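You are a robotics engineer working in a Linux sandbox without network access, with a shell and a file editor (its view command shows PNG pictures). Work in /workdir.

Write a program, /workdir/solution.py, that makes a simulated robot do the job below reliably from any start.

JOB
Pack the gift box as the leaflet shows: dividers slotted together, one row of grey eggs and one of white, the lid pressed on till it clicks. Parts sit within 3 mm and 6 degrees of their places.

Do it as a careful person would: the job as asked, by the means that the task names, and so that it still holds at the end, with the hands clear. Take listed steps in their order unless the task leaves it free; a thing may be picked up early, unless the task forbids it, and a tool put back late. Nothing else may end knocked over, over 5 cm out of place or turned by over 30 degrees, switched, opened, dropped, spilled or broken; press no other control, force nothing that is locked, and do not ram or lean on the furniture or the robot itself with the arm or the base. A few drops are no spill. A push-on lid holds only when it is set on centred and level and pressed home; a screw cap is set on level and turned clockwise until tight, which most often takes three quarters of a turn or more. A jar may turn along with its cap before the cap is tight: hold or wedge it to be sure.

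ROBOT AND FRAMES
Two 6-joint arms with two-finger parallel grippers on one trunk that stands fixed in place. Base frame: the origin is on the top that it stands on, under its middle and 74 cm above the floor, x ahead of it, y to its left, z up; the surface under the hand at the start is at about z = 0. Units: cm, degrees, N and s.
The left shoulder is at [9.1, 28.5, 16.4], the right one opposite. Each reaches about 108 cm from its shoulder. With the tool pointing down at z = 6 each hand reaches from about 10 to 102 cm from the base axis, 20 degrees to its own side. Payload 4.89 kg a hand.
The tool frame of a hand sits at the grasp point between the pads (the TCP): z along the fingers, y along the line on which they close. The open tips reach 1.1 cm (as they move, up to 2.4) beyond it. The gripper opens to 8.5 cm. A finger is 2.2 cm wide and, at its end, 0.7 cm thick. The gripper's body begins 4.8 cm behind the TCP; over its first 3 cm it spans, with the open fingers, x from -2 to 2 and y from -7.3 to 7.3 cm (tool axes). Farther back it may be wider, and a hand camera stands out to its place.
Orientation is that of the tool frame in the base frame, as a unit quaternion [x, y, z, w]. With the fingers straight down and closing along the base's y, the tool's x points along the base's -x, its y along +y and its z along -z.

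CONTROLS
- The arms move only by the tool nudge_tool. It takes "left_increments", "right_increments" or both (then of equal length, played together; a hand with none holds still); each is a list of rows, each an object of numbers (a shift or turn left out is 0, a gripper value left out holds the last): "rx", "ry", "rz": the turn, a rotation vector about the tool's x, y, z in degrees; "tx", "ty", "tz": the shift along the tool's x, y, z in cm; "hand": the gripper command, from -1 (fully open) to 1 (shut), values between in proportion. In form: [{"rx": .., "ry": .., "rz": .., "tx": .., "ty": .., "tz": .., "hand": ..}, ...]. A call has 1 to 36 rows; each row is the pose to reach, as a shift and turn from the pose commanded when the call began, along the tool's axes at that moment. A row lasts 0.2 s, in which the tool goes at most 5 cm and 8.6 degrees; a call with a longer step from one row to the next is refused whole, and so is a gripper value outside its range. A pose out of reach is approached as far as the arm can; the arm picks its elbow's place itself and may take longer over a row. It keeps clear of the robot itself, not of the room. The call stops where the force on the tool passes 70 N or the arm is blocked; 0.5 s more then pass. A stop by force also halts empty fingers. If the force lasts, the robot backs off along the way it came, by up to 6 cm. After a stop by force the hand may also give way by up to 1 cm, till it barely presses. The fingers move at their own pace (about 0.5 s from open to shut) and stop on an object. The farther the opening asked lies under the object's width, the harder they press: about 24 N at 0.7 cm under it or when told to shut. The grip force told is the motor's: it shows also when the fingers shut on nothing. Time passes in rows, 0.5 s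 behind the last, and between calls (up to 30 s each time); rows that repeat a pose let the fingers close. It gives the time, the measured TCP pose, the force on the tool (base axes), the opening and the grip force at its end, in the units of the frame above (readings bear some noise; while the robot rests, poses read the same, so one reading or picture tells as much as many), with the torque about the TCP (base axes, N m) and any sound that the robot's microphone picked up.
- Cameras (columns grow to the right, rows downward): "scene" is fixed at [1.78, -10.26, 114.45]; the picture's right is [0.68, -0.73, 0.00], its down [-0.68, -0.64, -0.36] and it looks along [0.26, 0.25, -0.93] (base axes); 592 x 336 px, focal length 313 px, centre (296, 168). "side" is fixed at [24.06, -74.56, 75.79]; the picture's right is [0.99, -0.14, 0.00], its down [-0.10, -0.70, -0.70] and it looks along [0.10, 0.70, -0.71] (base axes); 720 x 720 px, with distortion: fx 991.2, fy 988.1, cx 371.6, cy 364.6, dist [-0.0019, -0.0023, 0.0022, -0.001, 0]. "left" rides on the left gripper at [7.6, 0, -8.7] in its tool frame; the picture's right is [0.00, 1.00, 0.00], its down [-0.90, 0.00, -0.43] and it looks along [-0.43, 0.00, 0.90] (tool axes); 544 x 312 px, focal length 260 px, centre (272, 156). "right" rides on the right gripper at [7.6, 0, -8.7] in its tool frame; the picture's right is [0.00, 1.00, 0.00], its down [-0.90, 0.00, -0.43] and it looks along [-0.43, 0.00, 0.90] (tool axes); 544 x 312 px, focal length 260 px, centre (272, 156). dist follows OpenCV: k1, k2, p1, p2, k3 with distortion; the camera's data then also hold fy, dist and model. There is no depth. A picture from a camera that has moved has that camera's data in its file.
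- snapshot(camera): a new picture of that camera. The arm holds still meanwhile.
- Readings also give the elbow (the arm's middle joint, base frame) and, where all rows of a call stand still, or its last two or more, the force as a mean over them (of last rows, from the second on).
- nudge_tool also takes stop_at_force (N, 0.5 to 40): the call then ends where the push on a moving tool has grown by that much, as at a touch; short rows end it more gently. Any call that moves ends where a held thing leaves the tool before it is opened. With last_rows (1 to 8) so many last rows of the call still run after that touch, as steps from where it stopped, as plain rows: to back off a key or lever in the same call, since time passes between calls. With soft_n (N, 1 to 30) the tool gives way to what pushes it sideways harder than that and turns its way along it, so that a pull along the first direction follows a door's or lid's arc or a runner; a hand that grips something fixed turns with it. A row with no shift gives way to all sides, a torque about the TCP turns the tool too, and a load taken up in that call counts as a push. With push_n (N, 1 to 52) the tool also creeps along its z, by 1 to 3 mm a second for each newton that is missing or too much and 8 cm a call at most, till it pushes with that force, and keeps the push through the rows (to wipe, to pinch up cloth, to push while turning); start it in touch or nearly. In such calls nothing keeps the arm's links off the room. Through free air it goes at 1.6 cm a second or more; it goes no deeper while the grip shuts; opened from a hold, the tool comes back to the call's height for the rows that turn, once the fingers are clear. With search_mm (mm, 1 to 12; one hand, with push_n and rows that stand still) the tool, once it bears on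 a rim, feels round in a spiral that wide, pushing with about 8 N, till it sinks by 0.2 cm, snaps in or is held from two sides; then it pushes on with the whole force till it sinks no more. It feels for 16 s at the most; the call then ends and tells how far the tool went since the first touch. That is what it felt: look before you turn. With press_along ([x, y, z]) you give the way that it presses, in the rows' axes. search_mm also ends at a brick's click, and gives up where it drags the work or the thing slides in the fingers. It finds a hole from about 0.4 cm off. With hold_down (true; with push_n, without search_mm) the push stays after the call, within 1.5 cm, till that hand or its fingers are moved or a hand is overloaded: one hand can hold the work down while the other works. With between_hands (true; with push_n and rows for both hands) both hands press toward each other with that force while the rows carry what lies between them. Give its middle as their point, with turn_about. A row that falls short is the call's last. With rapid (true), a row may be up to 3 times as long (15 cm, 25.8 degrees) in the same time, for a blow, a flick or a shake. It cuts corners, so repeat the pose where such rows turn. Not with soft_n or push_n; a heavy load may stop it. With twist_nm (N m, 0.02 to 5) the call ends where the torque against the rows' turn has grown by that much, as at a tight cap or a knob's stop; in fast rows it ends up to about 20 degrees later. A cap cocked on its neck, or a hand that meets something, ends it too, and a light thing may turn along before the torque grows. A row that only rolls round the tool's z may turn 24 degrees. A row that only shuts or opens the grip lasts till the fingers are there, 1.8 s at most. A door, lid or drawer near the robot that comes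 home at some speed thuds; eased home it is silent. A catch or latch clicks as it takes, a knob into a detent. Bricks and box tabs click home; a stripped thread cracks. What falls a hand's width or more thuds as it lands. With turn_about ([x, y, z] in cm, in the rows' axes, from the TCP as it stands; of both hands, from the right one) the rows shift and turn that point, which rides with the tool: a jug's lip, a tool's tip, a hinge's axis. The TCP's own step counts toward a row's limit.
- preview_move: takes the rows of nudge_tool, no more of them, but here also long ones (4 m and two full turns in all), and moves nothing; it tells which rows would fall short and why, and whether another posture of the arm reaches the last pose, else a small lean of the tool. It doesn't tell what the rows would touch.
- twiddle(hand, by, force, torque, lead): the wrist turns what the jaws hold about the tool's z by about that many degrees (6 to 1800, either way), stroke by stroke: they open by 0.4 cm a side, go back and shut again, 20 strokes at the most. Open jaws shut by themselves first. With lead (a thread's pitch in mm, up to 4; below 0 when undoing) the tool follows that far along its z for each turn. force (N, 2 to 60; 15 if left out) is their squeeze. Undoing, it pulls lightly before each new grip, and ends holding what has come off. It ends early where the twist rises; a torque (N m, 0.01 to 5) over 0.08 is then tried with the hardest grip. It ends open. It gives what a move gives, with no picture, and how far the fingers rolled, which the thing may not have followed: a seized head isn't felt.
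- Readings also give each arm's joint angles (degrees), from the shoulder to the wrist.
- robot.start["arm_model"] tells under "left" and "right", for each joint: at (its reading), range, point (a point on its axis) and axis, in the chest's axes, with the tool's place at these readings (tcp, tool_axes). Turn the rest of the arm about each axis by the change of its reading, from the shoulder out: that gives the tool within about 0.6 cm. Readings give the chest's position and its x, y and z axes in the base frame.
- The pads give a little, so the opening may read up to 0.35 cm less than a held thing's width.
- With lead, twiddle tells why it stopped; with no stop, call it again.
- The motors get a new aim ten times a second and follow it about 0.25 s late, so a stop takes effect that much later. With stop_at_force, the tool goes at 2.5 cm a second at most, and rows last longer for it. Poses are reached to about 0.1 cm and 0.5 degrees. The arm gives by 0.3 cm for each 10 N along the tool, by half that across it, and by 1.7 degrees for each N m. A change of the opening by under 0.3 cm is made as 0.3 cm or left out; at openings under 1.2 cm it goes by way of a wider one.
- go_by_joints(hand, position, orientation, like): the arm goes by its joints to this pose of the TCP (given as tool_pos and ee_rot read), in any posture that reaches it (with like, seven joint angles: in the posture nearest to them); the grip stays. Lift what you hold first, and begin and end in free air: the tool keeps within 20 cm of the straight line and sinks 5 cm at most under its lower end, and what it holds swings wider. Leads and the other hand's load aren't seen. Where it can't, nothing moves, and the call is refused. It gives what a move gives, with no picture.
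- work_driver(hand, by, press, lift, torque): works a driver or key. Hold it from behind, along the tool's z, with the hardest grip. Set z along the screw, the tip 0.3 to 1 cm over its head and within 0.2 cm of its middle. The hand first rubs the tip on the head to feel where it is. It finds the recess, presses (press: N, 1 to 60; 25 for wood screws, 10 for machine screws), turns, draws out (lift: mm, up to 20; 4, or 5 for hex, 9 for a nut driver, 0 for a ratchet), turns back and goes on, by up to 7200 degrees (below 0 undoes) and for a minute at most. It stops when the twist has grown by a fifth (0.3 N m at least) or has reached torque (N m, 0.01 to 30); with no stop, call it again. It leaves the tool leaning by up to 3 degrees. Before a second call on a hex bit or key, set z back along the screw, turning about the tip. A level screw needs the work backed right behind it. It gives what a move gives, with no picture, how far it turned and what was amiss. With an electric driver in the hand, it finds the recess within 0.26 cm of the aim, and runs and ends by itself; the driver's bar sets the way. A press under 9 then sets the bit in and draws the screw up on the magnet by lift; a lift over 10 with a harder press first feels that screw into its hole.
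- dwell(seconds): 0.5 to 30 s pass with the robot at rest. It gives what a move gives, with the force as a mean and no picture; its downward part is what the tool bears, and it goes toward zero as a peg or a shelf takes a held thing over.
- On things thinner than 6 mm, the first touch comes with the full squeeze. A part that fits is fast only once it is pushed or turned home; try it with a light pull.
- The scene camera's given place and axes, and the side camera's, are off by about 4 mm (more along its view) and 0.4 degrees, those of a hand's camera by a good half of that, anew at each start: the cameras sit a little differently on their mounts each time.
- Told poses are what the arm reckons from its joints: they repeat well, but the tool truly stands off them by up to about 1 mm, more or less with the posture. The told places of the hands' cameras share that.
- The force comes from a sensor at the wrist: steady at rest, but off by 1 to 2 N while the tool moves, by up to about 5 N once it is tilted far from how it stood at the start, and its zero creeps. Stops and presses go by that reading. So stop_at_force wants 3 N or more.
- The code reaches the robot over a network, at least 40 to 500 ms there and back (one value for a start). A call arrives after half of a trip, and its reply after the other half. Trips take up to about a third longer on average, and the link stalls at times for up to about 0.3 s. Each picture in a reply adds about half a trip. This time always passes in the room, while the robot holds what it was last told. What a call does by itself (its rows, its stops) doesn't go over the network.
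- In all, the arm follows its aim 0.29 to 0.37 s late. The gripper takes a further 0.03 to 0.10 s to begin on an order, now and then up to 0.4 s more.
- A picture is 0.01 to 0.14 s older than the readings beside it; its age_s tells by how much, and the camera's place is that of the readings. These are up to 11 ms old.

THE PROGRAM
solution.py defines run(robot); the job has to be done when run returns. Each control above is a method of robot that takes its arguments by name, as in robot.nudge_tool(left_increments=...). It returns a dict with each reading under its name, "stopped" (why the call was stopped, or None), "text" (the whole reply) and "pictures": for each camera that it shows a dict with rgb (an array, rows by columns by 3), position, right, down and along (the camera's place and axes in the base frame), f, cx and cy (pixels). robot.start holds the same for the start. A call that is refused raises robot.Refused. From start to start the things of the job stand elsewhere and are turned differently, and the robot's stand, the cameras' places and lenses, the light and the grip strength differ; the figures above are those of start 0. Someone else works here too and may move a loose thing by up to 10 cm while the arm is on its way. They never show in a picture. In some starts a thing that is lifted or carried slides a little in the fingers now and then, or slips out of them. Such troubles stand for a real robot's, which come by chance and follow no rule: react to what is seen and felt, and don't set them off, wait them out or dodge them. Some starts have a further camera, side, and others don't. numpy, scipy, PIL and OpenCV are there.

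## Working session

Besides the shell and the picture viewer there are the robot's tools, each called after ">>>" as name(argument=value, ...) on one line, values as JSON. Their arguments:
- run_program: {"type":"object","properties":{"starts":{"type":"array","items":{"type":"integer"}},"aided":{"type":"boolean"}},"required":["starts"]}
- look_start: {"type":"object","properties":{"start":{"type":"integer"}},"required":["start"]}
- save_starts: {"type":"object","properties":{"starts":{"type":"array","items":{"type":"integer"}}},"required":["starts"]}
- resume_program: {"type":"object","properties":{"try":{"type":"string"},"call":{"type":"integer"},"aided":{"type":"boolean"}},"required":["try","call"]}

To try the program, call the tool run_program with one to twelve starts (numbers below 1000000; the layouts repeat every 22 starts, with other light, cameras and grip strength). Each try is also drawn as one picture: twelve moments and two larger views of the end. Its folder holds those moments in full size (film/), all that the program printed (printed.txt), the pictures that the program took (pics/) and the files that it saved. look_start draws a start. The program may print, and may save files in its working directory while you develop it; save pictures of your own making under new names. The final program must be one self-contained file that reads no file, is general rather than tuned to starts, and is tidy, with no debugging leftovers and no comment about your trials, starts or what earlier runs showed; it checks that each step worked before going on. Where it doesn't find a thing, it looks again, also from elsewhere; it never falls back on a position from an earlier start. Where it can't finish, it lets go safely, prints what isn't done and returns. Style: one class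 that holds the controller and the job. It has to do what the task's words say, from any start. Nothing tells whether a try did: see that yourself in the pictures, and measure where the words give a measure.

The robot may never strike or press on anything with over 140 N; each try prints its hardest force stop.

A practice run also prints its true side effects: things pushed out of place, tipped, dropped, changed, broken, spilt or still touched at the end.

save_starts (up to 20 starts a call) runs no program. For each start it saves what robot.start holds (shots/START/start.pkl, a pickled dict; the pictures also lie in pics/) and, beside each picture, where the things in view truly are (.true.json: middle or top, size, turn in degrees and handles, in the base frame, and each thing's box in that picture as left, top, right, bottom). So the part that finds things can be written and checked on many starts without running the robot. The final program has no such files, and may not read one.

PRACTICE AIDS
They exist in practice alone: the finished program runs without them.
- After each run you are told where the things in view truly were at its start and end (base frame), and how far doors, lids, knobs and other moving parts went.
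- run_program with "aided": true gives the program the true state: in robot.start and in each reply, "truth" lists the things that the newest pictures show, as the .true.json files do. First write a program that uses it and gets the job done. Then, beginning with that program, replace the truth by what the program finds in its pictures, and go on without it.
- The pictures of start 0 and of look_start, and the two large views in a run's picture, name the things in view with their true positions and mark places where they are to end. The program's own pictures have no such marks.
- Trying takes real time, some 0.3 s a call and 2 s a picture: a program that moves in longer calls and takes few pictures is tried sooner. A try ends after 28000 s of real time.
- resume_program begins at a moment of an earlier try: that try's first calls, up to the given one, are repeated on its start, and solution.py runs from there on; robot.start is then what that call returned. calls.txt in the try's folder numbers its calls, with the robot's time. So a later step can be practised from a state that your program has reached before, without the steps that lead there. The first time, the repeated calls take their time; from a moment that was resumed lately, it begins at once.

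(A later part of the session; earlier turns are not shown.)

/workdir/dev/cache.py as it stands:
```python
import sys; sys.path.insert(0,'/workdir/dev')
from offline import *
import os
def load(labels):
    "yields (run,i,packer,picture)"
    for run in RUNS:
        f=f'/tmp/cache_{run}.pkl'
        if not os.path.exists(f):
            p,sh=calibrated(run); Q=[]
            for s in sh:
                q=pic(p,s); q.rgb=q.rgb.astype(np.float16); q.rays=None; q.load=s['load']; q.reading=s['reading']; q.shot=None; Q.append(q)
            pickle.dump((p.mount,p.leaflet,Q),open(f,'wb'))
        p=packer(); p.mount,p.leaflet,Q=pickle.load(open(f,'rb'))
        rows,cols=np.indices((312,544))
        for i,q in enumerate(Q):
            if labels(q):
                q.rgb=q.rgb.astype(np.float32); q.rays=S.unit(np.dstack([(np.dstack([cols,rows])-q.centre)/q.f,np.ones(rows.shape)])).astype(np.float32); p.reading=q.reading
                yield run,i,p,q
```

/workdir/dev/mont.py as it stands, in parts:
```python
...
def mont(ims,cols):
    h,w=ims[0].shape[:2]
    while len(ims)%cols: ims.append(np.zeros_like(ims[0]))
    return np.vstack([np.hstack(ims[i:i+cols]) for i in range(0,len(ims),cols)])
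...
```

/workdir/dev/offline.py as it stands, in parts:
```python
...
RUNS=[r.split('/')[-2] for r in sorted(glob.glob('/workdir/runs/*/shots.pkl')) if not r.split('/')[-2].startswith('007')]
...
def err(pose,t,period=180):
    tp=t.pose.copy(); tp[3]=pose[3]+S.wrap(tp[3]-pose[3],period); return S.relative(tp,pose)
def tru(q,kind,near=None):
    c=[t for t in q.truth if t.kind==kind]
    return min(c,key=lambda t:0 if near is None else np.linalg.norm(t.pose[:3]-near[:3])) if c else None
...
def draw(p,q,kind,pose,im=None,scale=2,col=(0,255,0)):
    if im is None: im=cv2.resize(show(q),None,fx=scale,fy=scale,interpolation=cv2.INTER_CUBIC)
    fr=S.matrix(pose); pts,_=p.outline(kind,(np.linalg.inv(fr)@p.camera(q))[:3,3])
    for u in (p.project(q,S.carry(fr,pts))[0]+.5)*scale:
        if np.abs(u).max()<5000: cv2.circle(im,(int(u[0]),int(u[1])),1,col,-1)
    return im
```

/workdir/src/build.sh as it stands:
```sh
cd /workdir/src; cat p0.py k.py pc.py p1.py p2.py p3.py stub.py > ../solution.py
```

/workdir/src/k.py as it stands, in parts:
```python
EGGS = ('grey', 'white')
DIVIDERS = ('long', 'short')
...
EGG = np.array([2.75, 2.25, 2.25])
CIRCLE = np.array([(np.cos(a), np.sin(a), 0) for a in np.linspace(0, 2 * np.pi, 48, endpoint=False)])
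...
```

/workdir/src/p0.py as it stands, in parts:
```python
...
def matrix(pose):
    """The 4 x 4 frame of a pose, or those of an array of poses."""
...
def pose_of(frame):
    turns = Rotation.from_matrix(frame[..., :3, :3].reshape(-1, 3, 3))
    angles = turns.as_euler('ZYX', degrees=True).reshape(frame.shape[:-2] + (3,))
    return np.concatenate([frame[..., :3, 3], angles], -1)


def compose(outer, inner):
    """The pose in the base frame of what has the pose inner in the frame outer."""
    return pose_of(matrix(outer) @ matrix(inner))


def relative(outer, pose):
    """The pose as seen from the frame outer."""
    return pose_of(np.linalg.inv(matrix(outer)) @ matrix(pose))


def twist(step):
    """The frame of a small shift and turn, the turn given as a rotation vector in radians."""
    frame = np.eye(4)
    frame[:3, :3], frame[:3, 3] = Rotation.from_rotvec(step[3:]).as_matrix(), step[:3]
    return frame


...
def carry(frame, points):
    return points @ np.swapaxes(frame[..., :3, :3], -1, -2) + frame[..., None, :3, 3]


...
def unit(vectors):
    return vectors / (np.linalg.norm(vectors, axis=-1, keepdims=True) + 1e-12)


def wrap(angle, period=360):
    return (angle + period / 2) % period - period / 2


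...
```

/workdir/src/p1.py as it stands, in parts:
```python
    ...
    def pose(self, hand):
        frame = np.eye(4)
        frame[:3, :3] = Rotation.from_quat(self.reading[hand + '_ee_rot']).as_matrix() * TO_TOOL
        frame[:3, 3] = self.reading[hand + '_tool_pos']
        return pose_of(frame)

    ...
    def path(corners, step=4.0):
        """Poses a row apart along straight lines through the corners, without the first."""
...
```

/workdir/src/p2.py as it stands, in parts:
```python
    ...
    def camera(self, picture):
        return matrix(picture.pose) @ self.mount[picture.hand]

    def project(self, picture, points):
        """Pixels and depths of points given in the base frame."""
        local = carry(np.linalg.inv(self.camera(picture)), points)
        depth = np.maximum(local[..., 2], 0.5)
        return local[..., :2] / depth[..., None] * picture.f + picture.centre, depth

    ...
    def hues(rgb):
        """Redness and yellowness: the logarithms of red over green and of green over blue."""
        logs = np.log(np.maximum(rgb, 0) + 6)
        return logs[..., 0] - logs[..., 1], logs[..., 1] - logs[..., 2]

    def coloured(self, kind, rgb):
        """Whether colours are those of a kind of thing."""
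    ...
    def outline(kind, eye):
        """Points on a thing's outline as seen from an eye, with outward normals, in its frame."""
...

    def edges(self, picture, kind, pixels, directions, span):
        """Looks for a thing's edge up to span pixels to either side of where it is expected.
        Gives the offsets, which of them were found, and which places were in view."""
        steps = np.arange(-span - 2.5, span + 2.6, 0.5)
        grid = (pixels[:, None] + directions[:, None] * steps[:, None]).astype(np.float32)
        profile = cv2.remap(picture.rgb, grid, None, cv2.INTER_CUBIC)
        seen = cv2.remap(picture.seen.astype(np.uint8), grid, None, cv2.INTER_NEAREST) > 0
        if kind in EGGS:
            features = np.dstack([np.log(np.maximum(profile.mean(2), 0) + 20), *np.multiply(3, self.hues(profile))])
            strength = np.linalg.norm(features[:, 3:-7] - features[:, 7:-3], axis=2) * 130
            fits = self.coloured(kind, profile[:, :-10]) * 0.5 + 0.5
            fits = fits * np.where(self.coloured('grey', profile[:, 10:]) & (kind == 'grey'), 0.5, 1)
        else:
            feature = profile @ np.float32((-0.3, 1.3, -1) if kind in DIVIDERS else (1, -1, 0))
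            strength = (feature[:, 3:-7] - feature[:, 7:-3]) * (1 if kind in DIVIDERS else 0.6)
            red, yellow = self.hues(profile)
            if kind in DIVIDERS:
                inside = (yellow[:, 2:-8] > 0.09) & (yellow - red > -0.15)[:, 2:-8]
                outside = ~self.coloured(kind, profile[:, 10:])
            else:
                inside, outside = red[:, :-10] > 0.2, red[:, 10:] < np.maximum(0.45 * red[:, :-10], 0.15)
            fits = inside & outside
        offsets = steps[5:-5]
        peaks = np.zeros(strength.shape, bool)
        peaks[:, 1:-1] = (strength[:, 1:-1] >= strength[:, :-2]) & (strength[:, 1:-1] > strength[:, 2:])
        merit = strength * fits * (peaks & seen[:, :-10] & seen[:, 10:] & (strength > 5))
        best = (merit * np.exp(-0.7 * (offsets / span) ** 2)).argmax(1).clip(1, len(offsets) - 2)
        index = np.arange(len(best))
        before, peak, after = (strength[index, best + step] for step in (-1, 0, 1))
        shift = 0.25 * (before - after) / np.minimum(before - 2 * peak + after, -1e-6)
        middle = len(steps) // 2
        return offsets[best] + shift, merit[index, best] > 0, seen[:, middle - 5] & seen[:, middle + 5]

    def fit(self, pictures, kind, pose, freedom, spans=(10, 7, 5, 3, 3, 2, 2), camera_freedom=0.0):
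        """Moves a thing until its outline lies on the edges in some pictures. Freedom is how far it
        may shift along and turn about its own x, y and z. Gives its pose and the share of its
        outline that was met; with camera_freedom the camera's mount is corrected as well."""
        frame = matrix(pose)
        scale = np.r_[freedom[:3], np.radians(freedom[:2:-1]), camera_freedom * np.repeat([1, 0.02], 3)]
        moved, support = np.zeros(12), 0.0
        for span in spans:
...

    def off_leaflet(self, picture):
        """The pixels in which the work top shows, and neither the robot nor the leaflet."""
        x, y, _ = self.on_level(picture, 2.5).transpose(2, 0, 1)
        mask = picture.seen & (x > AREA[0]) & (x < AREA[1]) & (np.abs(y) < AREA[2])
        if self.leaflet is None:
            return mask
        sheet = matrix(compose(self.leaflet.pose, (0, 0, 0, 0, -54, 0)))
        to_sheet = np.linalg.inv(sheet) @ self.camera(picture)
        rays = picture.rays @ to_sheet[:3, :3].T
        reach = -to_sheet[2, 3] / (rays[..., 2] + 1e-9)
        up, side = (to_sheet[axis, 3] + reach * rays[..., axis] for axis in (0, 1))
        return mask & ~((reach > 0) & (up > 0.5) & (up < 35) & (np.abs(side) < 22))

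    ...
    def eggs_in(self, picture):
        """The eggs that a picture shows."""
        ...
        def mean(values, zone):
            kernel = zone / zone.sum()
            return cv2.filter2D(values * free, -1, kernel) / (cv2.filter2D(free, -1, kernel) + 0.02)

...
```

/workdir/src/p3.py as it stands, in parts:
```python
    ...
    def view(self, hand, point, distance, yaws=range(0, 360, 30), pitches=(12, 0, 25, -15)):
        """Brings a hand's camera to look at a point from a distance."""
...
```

View /tmp/a.png

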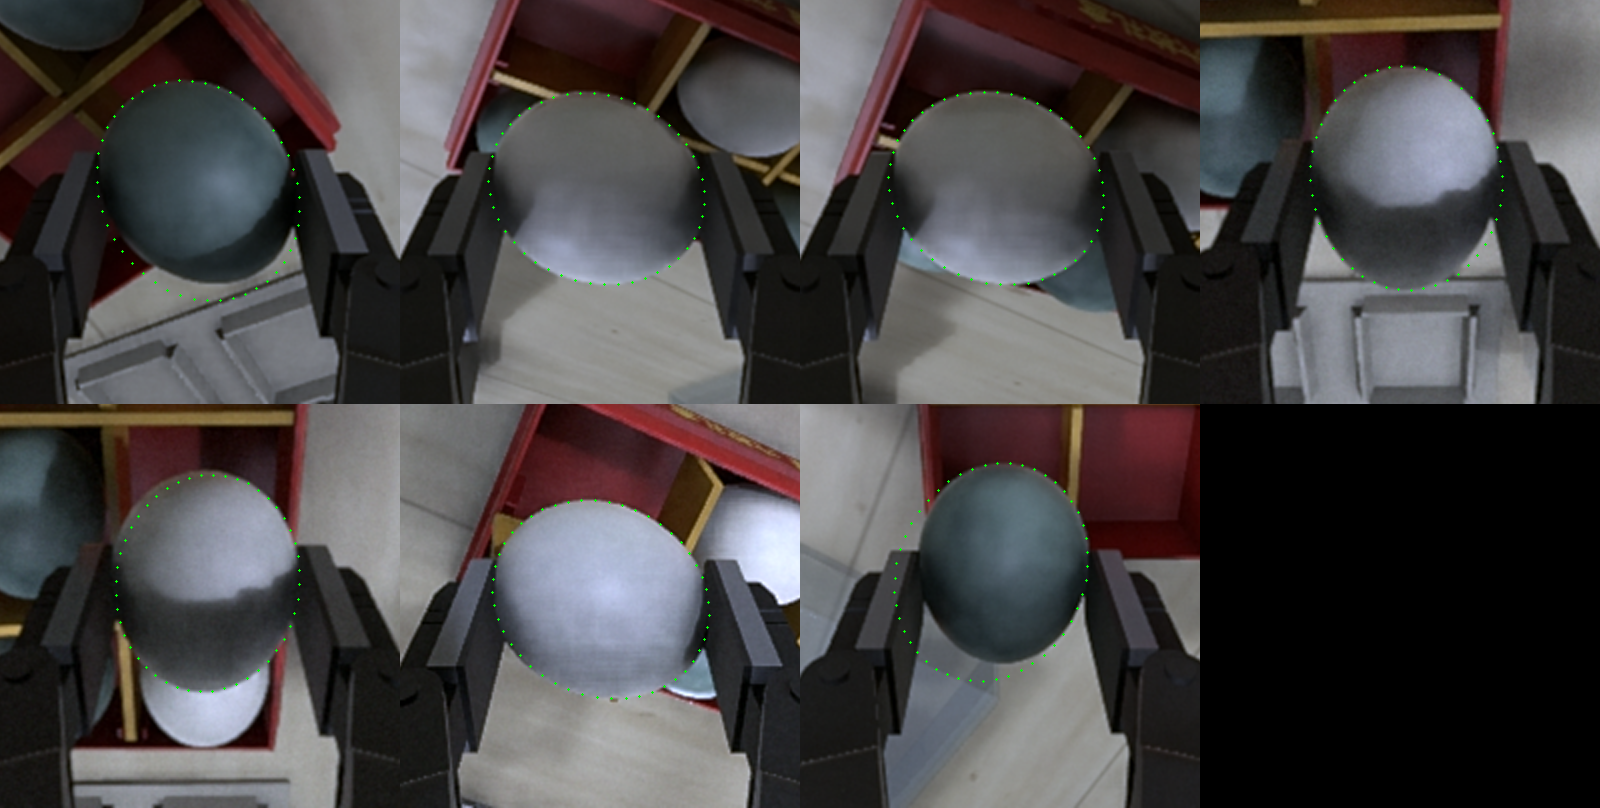

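```bash
cd /workdir; python - <<'EOF'
s=open('src/p2.py').read()
a=s.index("    def edges("); b=s.index("    def off_leaflet(")
new='''    def edges(self, picture, kind, pixels, directions, span):
        """Looks for a thing's edge up to span pixels to either side of where it is expected.
        Gives the offsets, how clear each edge is, and which places were in view."""
        steps = np.arange(-span - 2.5, span + 2.6, 0.5)
        grid = (pixels[:, None] + directions[:, None] * steps[:, None]).astype(np.float32)
        sideways = np.float32(directions[:, None, ::-1] * (1, -1))
        profile = sum(cv2.remap(picture.rgb, grid + k * sideways, None, cv2.INTER_CUBIC) for k in (-1, 0, 1)) / 3
        seen = cv2.remap(picture.seen.astype(np.uint8), grid, None, cv2.INTER_NEAREST) > 0
        change, (red, yellow) = profile[:, 3:-7] - profile[:, 7:-3], self.hues(profile)
        if kind in EGGS:
            strength = np.linalg.norm(2 * change - change.mean(2, keepdims=True), axis=2)
            strength *= 80 / (profile.mean((1, 2))[:, None] + 30) * np.where(red[:, :-10] < 0.1, 1, 0.2)
        elif kind in DIVIDERS:
            strength = change @ (-0.3, 1.3, -1) * ((yellow > 0.09) & (yellow - red > -0.15))[:, 2:-8]
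            strength *= ~self.coloured(kind, profile[:, 10:])
        else:
            strength = change @ (0.6, -0.6, 0) * (red[:, :-10] > 0.2)
            strength *= red[:, 10:] < np.maximum(0.45 * red[:, :-10], 0.15)
        before, peak, after = strength[:, :-2], strength[:, 1:-1], strength[:, 2:]
        merit = peak * ((peak >= before) & (peak > after) & (peak > 3) & seen[:, 1:-11] & seen[:, 11:-1])
        offsets = steps[6:-6] + 0.25 * (before - after) / np.minimum(before - 2 * peak + after, -1e-6)
        best = np.arange(len(peak)), (np.sqrt(merit) * np.exp(-0.5 * (steps[6:-6] / span) ** 2)).argmax(1)
        middle = len(steps) // 2
        return offsets[best].clip(-span, span), np.minimum(merit[best] / 10, 1), seen[:, middle - 5] & seen[:, middle + 5]

    def fit(self, pictures, kind, pose, freedom, spans=(10, 7, 5, 3, 3, 2, 2), camera_freedom=0.0):
        """Moves a thing until its outline lies on the edges in some pictures. Freedom is how far
        each figure of its pose may be off, in its own axes. Gives its pose and the share of its
        outline that was met; with camera_freedom the camera's mount is corrected as well."""
        frame = matrix(pose)
        scale = np.r_[freedom[:3], np.radians(freedom[:2:-1]), camera_freedom * np.repeat([1, 0.02], 3)]
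        moved, support = np.zeros(12), 0.0
        for span in spans:
            found = []
            for picture in pictures:
                to_camera = np.linalg.inv(self.camera(picture)) @ frame
                points, normals = self.outline(kind, np.linalg.inv(to_camera)[:3, 3])
                local, turned = carry(to_camera, points), normals @ to_camera[:3, :3].T
                pixels, depth = self.project(picture, carry(frame, points))
                gain = picture.f / depth / np.linalg.norm(turned[:, :2], axis=1)
                rows = np.c_[normals, np.cross(points, normals), -turned, -np.cross(local, turned)]
                found.append((rows * gain[:, None] * scale, *self.edges(picture, kind, pixels, unit(turned[:, :2]), span)))
            rows, offsets, clarity, in_view = map(np.concatenate, zip(*found))
            step = np.zeros(12)
            for tolerance in (0.5 * span, 0.25 * span, 0.2 * span):
                weights = clarity / (1 + ((offsets - rows @ step) / tolerance) ** 2) ** 2 / (0.15 * span + 0.3) ** 2
                step = np.linalg.solve(rows.T * weights @ rows + np.eye(12), rows.T * weights @ offsets - moved)
            moved += step
            support = (clarity * in_view) @ (np.abs(offsets - rows @ step) < 0.9) / max(in_view.sum(), 0.3 * len(rows))
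            frame = frame @ twist(step[:6] * scale[:6])
            self.mount[pictures[0].hand] = self.mount[pictures[0].hand] @ twist(step[6:] * scale[6:])
        return pose_of(frame), support

    def best_fit(self, pictures, kind, pose, freedom, tries=8):
        """As fit, from several poses about the one given."""
        starts = np.random.default_rng(0).normal(size=(tries, 6)) * np.arange(tries)[:, None] / tries
        return max((self.fit(pictures, kind, compose(pose, start * freedom), freedom) for start in starts),
                   key=lambda result: result[1])

'''
open('src/p2.py','w').write(s[:a]+new+s[b:])
EOF
sh src/build.sh
cat > dev/t_held2.py <<'EOF'
import sys; sys.path.insert(0,'/workdir/dev')
from cache import *
D=list(load(lambda q:q.label[1:] in('over','near') and q.load and q.load[0] in S.EGGS))
def ev(name,tries=8,showbad=False,pit=8):
    E={}; rng=np.random.default_rng(0); bad=[]; t0=time.time()
    for run,i,p,q in D:
        kind,grip=q.load; want=S.compose(q.pose,grip); t=tru(q,kind,want)
        if t is None or np.linalg.norm(t.pose[:3]-want[:3])>2: continue
        start=S.compose(want,rng.normal(size=6)*(.2,0.02,.2,4,0,0))
        f,sup=p.best_fit([q],kind,start,(.4,.4,.7,12,1+pit*np.cos(np.radians(grip[3]))**2,0),tries)
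        d=S.compose((0,0,0,S.wrap(t.pose[3]-q.pose[3],180),0,0),(*err(f,t)[:3],0,0,0))[:3]
        e=(*d,S.wrap(f[3]-t.pose[3],180),f[4]*np.sign(np.cos(np.radians(grip[3]))),sup)
        E.setdefault((kind,q.label[1:]),[]).append(e)
        if abs(e[3])>3.5: bad.append((run,i,q.label,np.array(e),t.tilt,draw(p,q,kind,f)[220:624,344:744]))
    print(name,'%.0fs'%(time.time()-t0))
    for k in sorted(E):
        a=np.array(E[k]); print('  ',k,'mean',a.mean(0),'sd',a.std(0)[:5],'max',abs(a).max(0)[:4],'minsup %.2f'%a[:,5].min())
    if showbad:
        for b in bad[:12]: print(b[:5])
        if bad: cv2.imwrite('/tmp/a.png',mont([b[5] for b in bad[:12]],4))
if __name__=='__main__':
    ev('base')
    S.EGG[:]=(2.72,2.22,2.22); ev('small'); ev('pit3',pit=3,showbad=True)
EOF
time python dev/t_held2.py
```

```text
base 4s
   ('grey', 'near') mean [ 0.08 -0.04 -0.22 -0.16 -1.05  0.92] sd [0.15 0.09 0.13 1.91 5.04] max [0.49 0.28 0.58 5.69] minsup 0.79
   ('grey', 'over') mean [ 0.07 -0.04 -0.25 -0.64 -1.93  0.92] sd [0.14 0.1  0.1  1.69 5.03] max [0.44 0.32 0.56 3.97] minsup 0.82
   ('white', 'near') mean [ 0.05 -0.07 -0.17 -0.71 -0.84  0.94] sd [0.11 0.09 0.09 2.53 3.2 ] max [0.35 0.3  0.38 8.77] minsup 0.82
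   ('white', 'over') mean [ 0.05 -0.07 -0.17 -0.49 -1.02  0.92] sd [0.11 0.09 0.09 2.12 3.27] max [0.27 0.32 0.4  9.  ] minsup 0.84
small 4s
   ('grey', 'near') mean [ 0.02 -0.04 -0.11 -0.24 -1.56  0.92] sd [0.13 0.09 0.14 1.87 5.14] max [0.4  0.27 0.45 5.76] minsup 0.80
   ('grey', 'over') mean [ 0.01 -0.04 -0.11 -0.74 -1.68  0.92] sd [0.12 0.1  0.11 1.47 4.55] max [0.36 0.31 0.45 4.22] minsup 0.82
   ('white', 'near') mean [-0.04 -0.06 -0.04 -0.65 -0.69  0.94] sd [0.11 0.09 0.09 2.73 3.44] max [0.27 0.29 0.25 9.02] minsup 0.85
   ('white', 'over') mean [-0.03 -0.07 -0.06 -0.43 -1.33  0.93] sd [0.1  0.09 0.08 2.44 3.43] max [0.22 0.31 0.27 9.17] minsup 0.82
pit3 4s
   ('grey', 'near') mean [ 0.01 -0.04 -0.09 -0.24 -1.    0.91] sd [0.15 0.09 0.17 1.66 2.06] max [0.62 0.27 0.8  4.93] minsup 0.69
   ('grey', 'over') mean [-0.   -0.05 -0.09 -0.87 -0.74  0.91] sd [0.13 0.1  0.15 1.41 2.04] max [0.55 0.31 0.72 4.09] minsup 0.81
   ('white', 'near') mean [-0.03 -0.07 -0.04 -0.55 -0.8   0.94] sd [0.09 0.09 0.07 2.71 1.67] max [0.22 0.29 0.22 9.3 ] minsup 0.82
   ('white', 'over') mean [-0.04 -0.07 -0.03 -0.19 -0.5   0.92] sd [0.09 0.09 0.07 2.08 1.93] max [0.2  0.31 0.18 8.03] minsup 0.86
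('008_start0', 49, '5over', array([-0.02, -0.  , -0.09, -4.09,  0.44,  0.85]), 1)
('008_start0', 71, '8near', array([-0.02, -0.05, -0.03, -9.3 ,  0.59,  0.91]), 0)
('009_start11', 63, '6near', array([-0.13, -0.06,  0.09,  4.71,  0.9 ,  0.86]), 1)
('009_start17', 36, '3near', array([ 0.12,  0.02, -0.27,  4.93, -4.41,  0.91]), 1)
('009_start3', 58, '5near', array([ 0.62, -0.18, -0.8 , -4.46,  3.78,  0.69]), 91)
('009_start3', 64, '6over', array([ 0.15, -0.31, -0.03, -4.76, -3.63,  0.92]), 1)
('009_start3', 79, '8near', array([ 0.16, -0.29, -0.  , -3.63, -0.13,  1.  ]), 1)
('009_start4', 74, '8over', array([-0.02,  0.02, -0.11, -8.03,  2.19,  0.91]), 1)
('009_start4', 75, '8near', array([-0.07,  0.02, -0.05, -7.61,  2.37,  0.91]), 1)
real	0m14.955s
user	0m14.446s
sys	0m0.534s
```

```bash
cd /workdir; cat > /tmp/t.py <<'EOF'
import sys; sys.path.insert(0,'/workdir/dev')
from cache import *
ims=[]
for run,i,p,q in load(lambda q:q.label in('8near','8after','5near')):
    if (run,q.label) in (('008_start0','8near'),('009_start4','8near'),('009_start3','5near')):
        kind,grip=q.load; want=S.compose(q.pose,grip); t=tru(q,kind,want); print(run,i,grip,t.pose,t.tilt,want,q.reading[q.hand+'_opening'])
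        f,sup=p.best_fit([q],kind,want,(.4,.4,.7,12,1,0))
        ims.append(draw(p,q,kind,f,draw(p,q,kind,t.pose,scale=3,col=(0,0,255)),scale=3)[360:936,556:1076])
    if q.label=='8after' and run in('008_start0','009_start4'): print(run,[S.relative(tru(q,'box').pose,t.pose)[:4] for t in q.truth if t.kind=='white'])
cv2.imwrite('/tmp/a.png',mont(ims,3))
EOF
python /tmp/t.py
```

```text
008_start0 71 [ 0.01 -0.05 -1.89 65.53  5.03 10.93] [ 31.6   6.8   6.2 -77.    0.    0. ] 0 [ 31.54   6.88   6.25 -77.1    0.32  -0.14] 4.9
008_start0 [array([  6.26,  -2.68,   2.7 , 180.  ]), array([-6.26, -2.66,  2.7 ,  0.  ]), array([-0.  , -2.67,  2.7 ,  0.  ])]
009_start3 58 [ 0.07 -0.03 -2.   -0.95 -0.17  0.19] [ 27.1  -6.6   6.3 178.    0.    0. ] 91 [ 27.08  -6.59   6.28 177.79  -0.06  -0.04] 4.33
009_start4 75 [ 0.04  0.04 -1.88 65.28 -0.01  0.23] [ 30.5 -10.3   6.3  92.    0.    0. ] 1 [ 30.49 -10.25   6.29  92.1   -0.19  -0.09] 4.88
009_start4 [array([-0.09, -2.6 ,  2.7 , -1.  ]), array([  6.31,  -2.62,   2.7 , 179.  ]), array([-6.3 , -2.68,  2.7 , -0.  ])]
```

View /tmp/a.png

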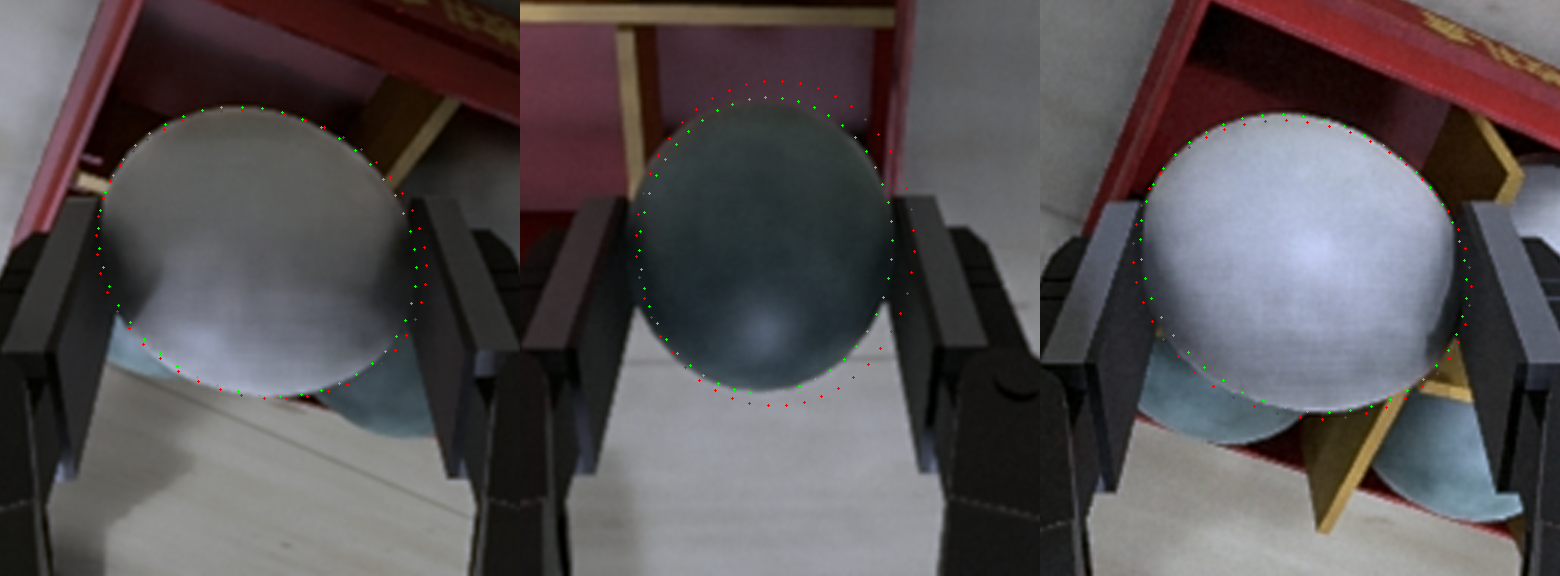

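```bash
cd /workdir; cat > /tmp/t.py <<'EOF'
import sys; sys.path.insert(0,'/workdir/dev')
from cache import *
R={}; 
S.CIRCLE=np.array([(np.cos(a),np.sin(a),0) for a in np.linspace(0,2*np.pi,120,endpoint=False)])
for run,i,p,q in load(lambda q:q.label[1:] in('lifted','over','near') and q.load and q.load[0] in S.EGGS):
    if run=='009_start3' and q.hand=='right': continue
    kind,grip=q.load; want=S.compose(q.pose,grip); t=tru(q,kind,want)
    if t is None or np.linalg.norm(t.pose[:3]-want[:3])>.5 or t.tilt>3: continue
    # translation across the view only
    f,sup=p.fit([q],kind,t.pose,(.1,.1,.1,0,0,0),(5,4,3,3))
    fr=S.matrix(f); tc=np.linalg.inv(p.camera(q))@fr; pts,nor=p.outline(kind,np.linalg.inv(tc)[:3,3]); px,d=p.project(q,S.carry(fr,pts)); tn=nor@tc[:3,:3].T
    off,cl,seen=p.edges(q,kind,px,S.unit(tn[:,:2]),4)
    ok=(cl>.9)&seen
    R.setdefault(kind,[]).extend(np.c_[pts[ok],off[ok]*d[ok]/q.f])
for k in R:
    a=np.array(R[k]); print(k,len(a))
    for lo in np.arange(-2.8,2.8,.4):
        m=(a[:,0]>=lo)&(a[:,0]<lo+.4); print('  %.1f n %d med %.3f iqr %.3f'%(lo+.2,m.sum(),np.median(a[m,3]),np.subtract(*np.percentile(a[m,3],(75,25)))))
EOF
python /tmp/t.py
```

```text
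grey 5109
  -2.6 n 819 med -0.007 iqr 0.013
  -2.2 n 740 med 0.002 iqr 0.013
  -1.8 n 519 med 0.003 iqr 0.020
  -1.4 n 400 med -0.001 iqr 0.020
  -1.0 n 72 med 0.008 iqr 0.034
  -0.6 n 60 med 0.007 iqr 0.024
  -0.2 n 59 med 0.006 iqr 0.032
  0.2 n 59 med -0.001 iqr 0.017
  0.6 n 64 med -0.008 iqr 0.027
  1.0 n 293 med -0.041 iqr 0.038
  1.4 n 468 med -0.030 iqr 0.033
  1.8 n 745 med -0.008 iqr 0.023
  2.2 n 646 med 0.006 iqr 0.023
  2.6 n 165 med 0.012 iqr 0.033
white 5328
  -2.6 n 911 med -0.005 iqr 0.011
  -2.2 n 706 med 0.003 iqr 0.010
  -1.8 n 531 med 0.005 iqr 0.015
  -1.4 n 417 med -0.001 iqr 0.019
  -1.0 n 65 med 0.000 iqr 0.037
  -0.6 n 46 med 0.011 iqr 0.025
  -0.2 n 48 med -0.004 iqr 0.025
  0.2 n 47 med -0.003 iqr 0.019
  0.6 n 40 med -0.005 iqr 0.011
  1.0 n 338 med -0.046 iqr 0.034
  1.4 n 570 med -0.030 iqr 0.037
  1.8 n 842 med -0.007 iqr 0.024
  2.2 n 707 med 0.008 iqr 0.020
  2.6 n 60 med 0.027 iqr 0.019
```

```bash
cd /workdir; sed -i 's/^EGG = .*/EGG = np.array([2.73, 2.23, 2.23])/' src/k.py; sh src/build.sh; cat > dev/t_egg3.py <<'EOF'
import sys; sys.path.insert(0,'/workdir/dev')
from cache import *
E={}; rng=np.random.default_rng(0); bad=[]
for run,i,p,q in load(lambda q:q.label[1:] in('hover','after') and q.label[0] in '345678'):
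    if run=='009_start3' and q.hand=='right': continue
    kind='grey' if q.label[0] in '345' else 'white'; want=S.compose(q.pose,(0,0,-12,0,0,0)); t=tru(q,kind,want)
    if t is None or np.linalg.norm(t.pose[:3]-want[:3])>2: continue
    start=S.compose(t.pose,rng.normal(size=6)*(.3,0.3,0,6,0,0))
    f,sup=p.best_fit([q],kind,start,(.5,.5,.15,20,0,0))
    d=S.compose((0,0,0,S.wrap(t.pose[3]-q.pose[3],180),0,0),(*err(f,t)[:3],0,0,0))[:3]
    e=(*d,S.wrap(f[3]-t.pose[3],180),sup)
    E.setdefault((kind,q.label[1:]),[]).append(e)
    u=(p.project(q,t.pose[None,:3])[0][0]*3).astype(int)
    if abs(e[3])>2.5: bad.append((run,i,q.label,np.array(e),t.tilt,draw(p,q,kind,f,scale=3)[u[1]-150:u[1]+150,u[0]-150:u[0]+150]))
for k in sorted(E):
    a=np.array(E[k]); print('  ',k,'mean',a.mean(0),'sd',a.std(0)[:4],'max',abs(a).max(0)[:4],'minsup %.2f'%a[:,4].min())
for b in bad[:15]: print(b[:5])
if bad: cv2.imwrite('/tmp/a.png',mont([b[5] for b in bad[:15]],5))
EOF
python dev/t_egg3.py
```

```text
   ('grey', 'after') mean [-0.07 -0.01  0.12 -0.45  0.92] sd [0.06 0.06 0.07 1.48] max [0.15 0.13 0.23 5.73] minsup 0.83
   ('grey', 'hover') mean [-0.03  0.01 -0.07 -0.42  0.94] sd [0.07 0.05 0.09 2.27] max [0.18 0.12 0.23 5.45] minsup 0.81
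   ('white', 'after') mean [-0.09 -0.03  0.15  0.08  0.95] sd [0.04 0.05 0.08 1.04] max [0.15 0.11 0.31 2.18] minsup 0.89
   ('white', 'hover') mean [-0.06 -0.02  0.05 -0.14  0.99] sd [0.04 0.06 0.04 0.76] max [0.12 0.14 0.14 1.68] minsup 0.94
('008_start0', 46, '5hover', array([-0.02, -0.05, -0.12, -2.58,  0.98]), 0)
('009_start1', 39, '4hover', array([ 0.15,  0.12, -0.23, -3.15,  0.94]), 120)
('009_start1', 46, '5hover', array([-0.18, -0.1 , -0.08, -3.75,  0.96]), 0)
('009_start11', 52, '5hover', array([-0.02, -0.03, -0.03, -4.76,  0.86]), 0)
('009_start4', 39, '4hover', array([ 0.05, -0.01, -0.13,  3.02,  1.  ]), 0)
('009_start5', 46, '3hover', array([ 0.02,  0.  , -0.18,  2.63,  0.96]), 0)
('009_start5', 53, '4hover', array([-0.04,  0.03, -0.01, -2.52,  0.81]), 0)
('009_start5', 58, '4hover', array([ 0.07, -0.03, -0.19, -2.95,  0.96]), 0)
('009_start8', 32, '3hover', array([-0.13,  0.02,  0.09,  5.45,  0.94]), 5)
('009_start8', 56, '5after', array([ 0.11,  0.13,  0.01, -5.73,  0.83]), 0)
```

View /tmp/a.png

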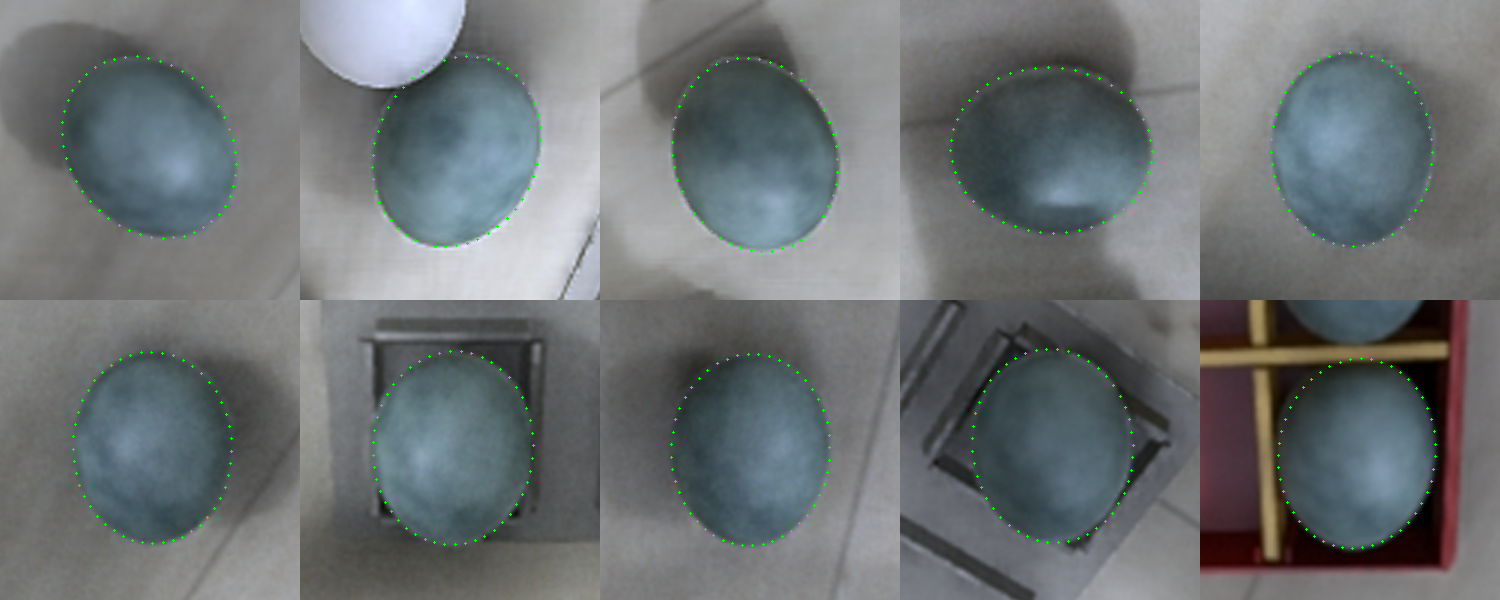

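```bash
cd /workdir; cat > dev/t_eggs.py <<'EOF'
import sys; sys.path.insert(0,'/workdir/dev')
from cache import *
rows=[]; miss=[]; ims=[]; t0=time.time(); n=0; mims=[]
def crop(p,q,pose,kind,txt):
    u=(p.project(q,pose[None,:3])[0][0]*2).astype(int)+100; im=cv2.copyMakeBorder(draw(p,q,kind,pose),100,100,100,100,0)[u[1]-100:u[1]+100,u[0]-100:u[0]+100].copy(); cv2.putText(im,txt,(3,14),0,.45,(0,255,255),1); return im
for run,i,p,q in load(lambda q:q.label=='survey' or (q.label[1:] in('hover','after') and q.label[0] in '0358')):
        eggs=p.eggs_in(q); n+=1; T=[t for t in q.truth if t.kind in S.EGGS]; far=q.label=='survey'
        for e in eggs:
            d=[np.linalg.norm(t.pose[:2]-e.pose[:2]) if t.kind==e.kind else 99 for t in T] or [99]; k=np.argmin(d)
            rows.append((far,e.kind=='white',d[k],S.wrap(e.pose[3]-T[k].pose[3],180) if T else 0,e.support,e.contrast,RUNS.index(run),i,*e.pose[:3]))
            if d[k]>=1.5: ims.append((-e.support,len(ims),crop(p,q,e.pose,e.kind,'%s %.2f %.2f'%(e.kind,e.support,e.contrast))))
        m=p.off_leaflet(q)
        for t in T:
            uv=p.project(q,t.pose[None,:3]+2*S.CIRCLE[::8])[0].round().astype(int)
            if (uv>=0).all() and (uv<[544,312]).all() and m[uv[:,1],uv[:,0]].all() and not any(e.kind==t.kind and np.linalg.norm(t.pose[:2]-e.pose[:2])<1.5 and e.support>.7 for e in eggs): miss.append((run,i,q.label,t.kind,t.pose[:3],uv[0])); mims.append(crop(p,q,t.pose,t.kind,'miss'))
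r=np.array(rows); print(n,'pics',(time.time()-t0)/n); pickle.dump((r,miss),open('/tmp/eggs.pkl','wb'))
for far in (1,0):
    for w in (0,1):
        a=r[(r[:,0]==far)&(r[:,1]==w)]; g=a[a[:,2]<1.5]; b=a[a[:,2]>=1.5]; P=lambda v,q=(50,90,99):np.percentile(v,q) if len(v) else []
        print('far',far,'white',w,'true',len(g),'err',P(g[:,2]),'yaw',P(abs(g[:,3])),'sup',P(g[:,4],(1,5,20,50)),'con',P(g[:,5],(1,5,50)),'| false',len(b),'sup',P(b[:,4],(50,80,95,100)))
print(len(miss)); [print(m) for m in miss[:8]]
cv2.imwrite('/tmp/a.png',mont([i[2] for i in sorted(ims)[:16]]+mims[:16],8))
EOF
python dev/t_eggs.py
```

```text
Traceback (most recent call last):
  File "/workdir/dev/t_eggs.py", line 11, in <module>
    if d[k]>=1.5: ims.append((-e.support,len(ims),crop(p,q,e.pose,e.kind,'%s %.2f %.2f'%(e.kind,e.support,e.contrast))))
                                                  ~~~~^^^^^^^^^^^^^^^^^^^^^^^^^^^^^^^^^^^^^^^^^^^^^^^^^^^^^^^^^^^^^^^^
  File "/workdir/dev/t_eggs.py", line 5, in crop
    u=(p.project(q,pose[None,:3])[0][0]*2).astype(int)+100; im=cv2.copyMakeBorder(draw(p,q,kind,pose),100,100,100,100,0)[u[1]-100:u[1]+100,u[0]-100:u[0]+100].copy(); cv2.putText(im,txt,(3,14),0,.45,(0,255,255),1); return im
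                                                                                                                                                                      ~~~~~~~~~~~^^^^^^^^^^^^^^^^^^^^^^^^^^^^^^^^^^^
cv2.error: OpenCV(4.12.0) :-1: error: (-5:Bad argument) in function 'putText'
> Overload resolution failed:
>  - Layout of the output array img is incompatible with cv::Mat
>  - Expected Ptr<cv::UMat> for argument 'img'
```

View /tmp/a.png

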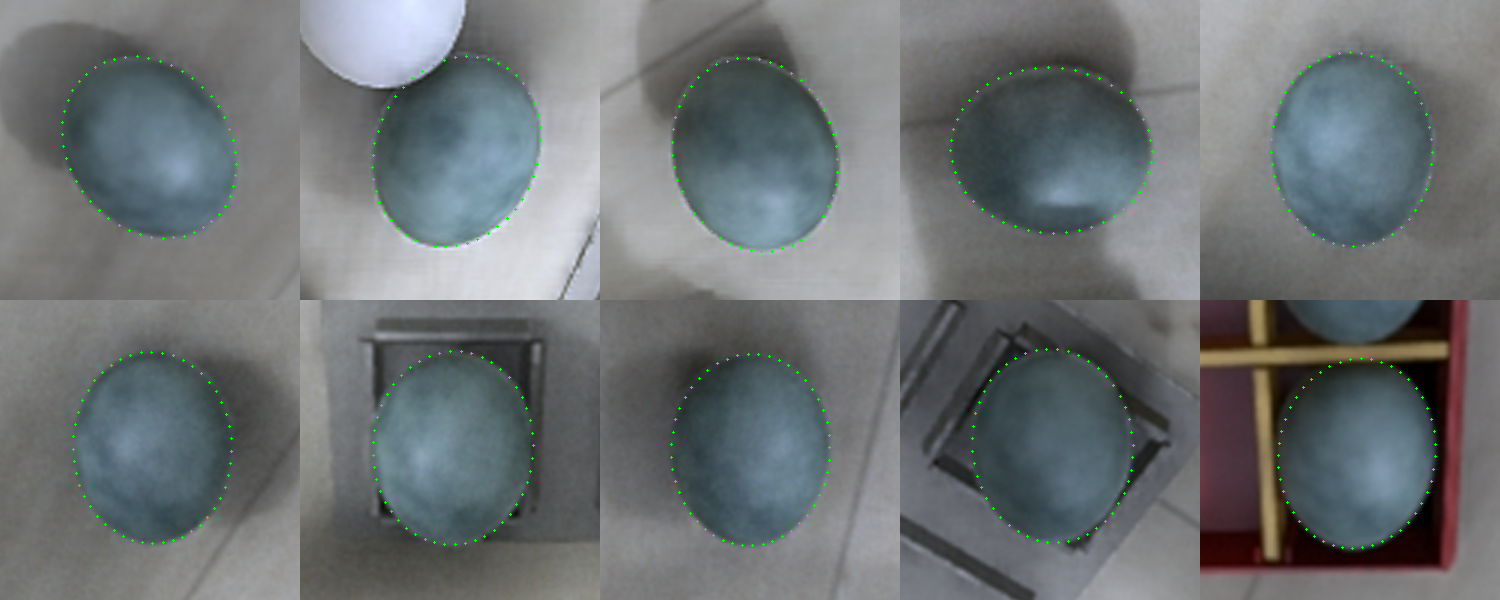

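```bash
cd /workdir; sed -i 's/u=(p.project(q,pose\[None,:3\])\[0\]\[0\]\*2).astype(int)+100;/u=(p.project(q,pose[None,:3])[0][0]*2).astype(int).clip(0,(1087,623))+100;/' dev/t_eggs.py; python dev/t_eggs.py
```

```text
137 pics 0.11943160356396307
far 1 white 0 true 96 err [0.21 0.76 1.35] yaw [ 2.31 34.16 86.34] sup [0.54 0.58 0.81 0.96] con [0.13 0.16 0.18] | false 28 sup [0.43 0.56 0.75 0.76]
far 1 white 1 true 119 err [0.19 0.55 0.7 ] yaw [ 2.37 12.56 76.02] sup [0.52 0.68 0.85 0.94] con [0.45 0.65 0.79] | false 152 sup [0.41 0.54 0.65 0.77]
far 0 white 0 true 96 err [0.12 0.62 1.09] yaw [ 1.93 23.65 78.52] sup [0.62 0.64 0.77 0.88] con [0.09 0.14 0.18] | false 5 sup [0.58 0.65 0.76 0.8 ]
far 0 white 1 true 82 err [0.18 0.53 1.29] yaw [ 1.32 17.12 82.23] sup [0.4  0.59 0.83 0.96] con [0.34 0.48 0.89] | false 118 sup [0.38 0.5  0.65 0.73]
33
('008_start0', 32, '3hover', 'grey', array([ 7.9 , 26.6 ,  2.25]), array([ 46, 257]))
('008_start0', 46, '5hover', 'white', array([21.4 , 45.3 ,  2.25]), array([ 36, 209]))
('009_start1', 2, 'survey', 'white', array([ 36.  , -14.  ,   2.25]), array([424, 102]))
('009_start1', 3, 'survey', 'white', array([43.3 , 21.6 ,  2.25]), array([250, 106]))
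('009_start1', 3, 'survey', 'white', array([44.  , 34.5 ,  2.25]), array([325, 110]))
('009_start1', 5, 'survey', 'white', array([43.3 , 21.6 ,  2.25]), array([128, 188]))
('009_start1', 5, 'survey', 'white', array([44.  , 34.5 ,  2.25]), array([198, 192]))
('009_start11', 2, 'survey', 'white', array([37.9 , -9.5 ,  2.25]), array([449, 113]))
```

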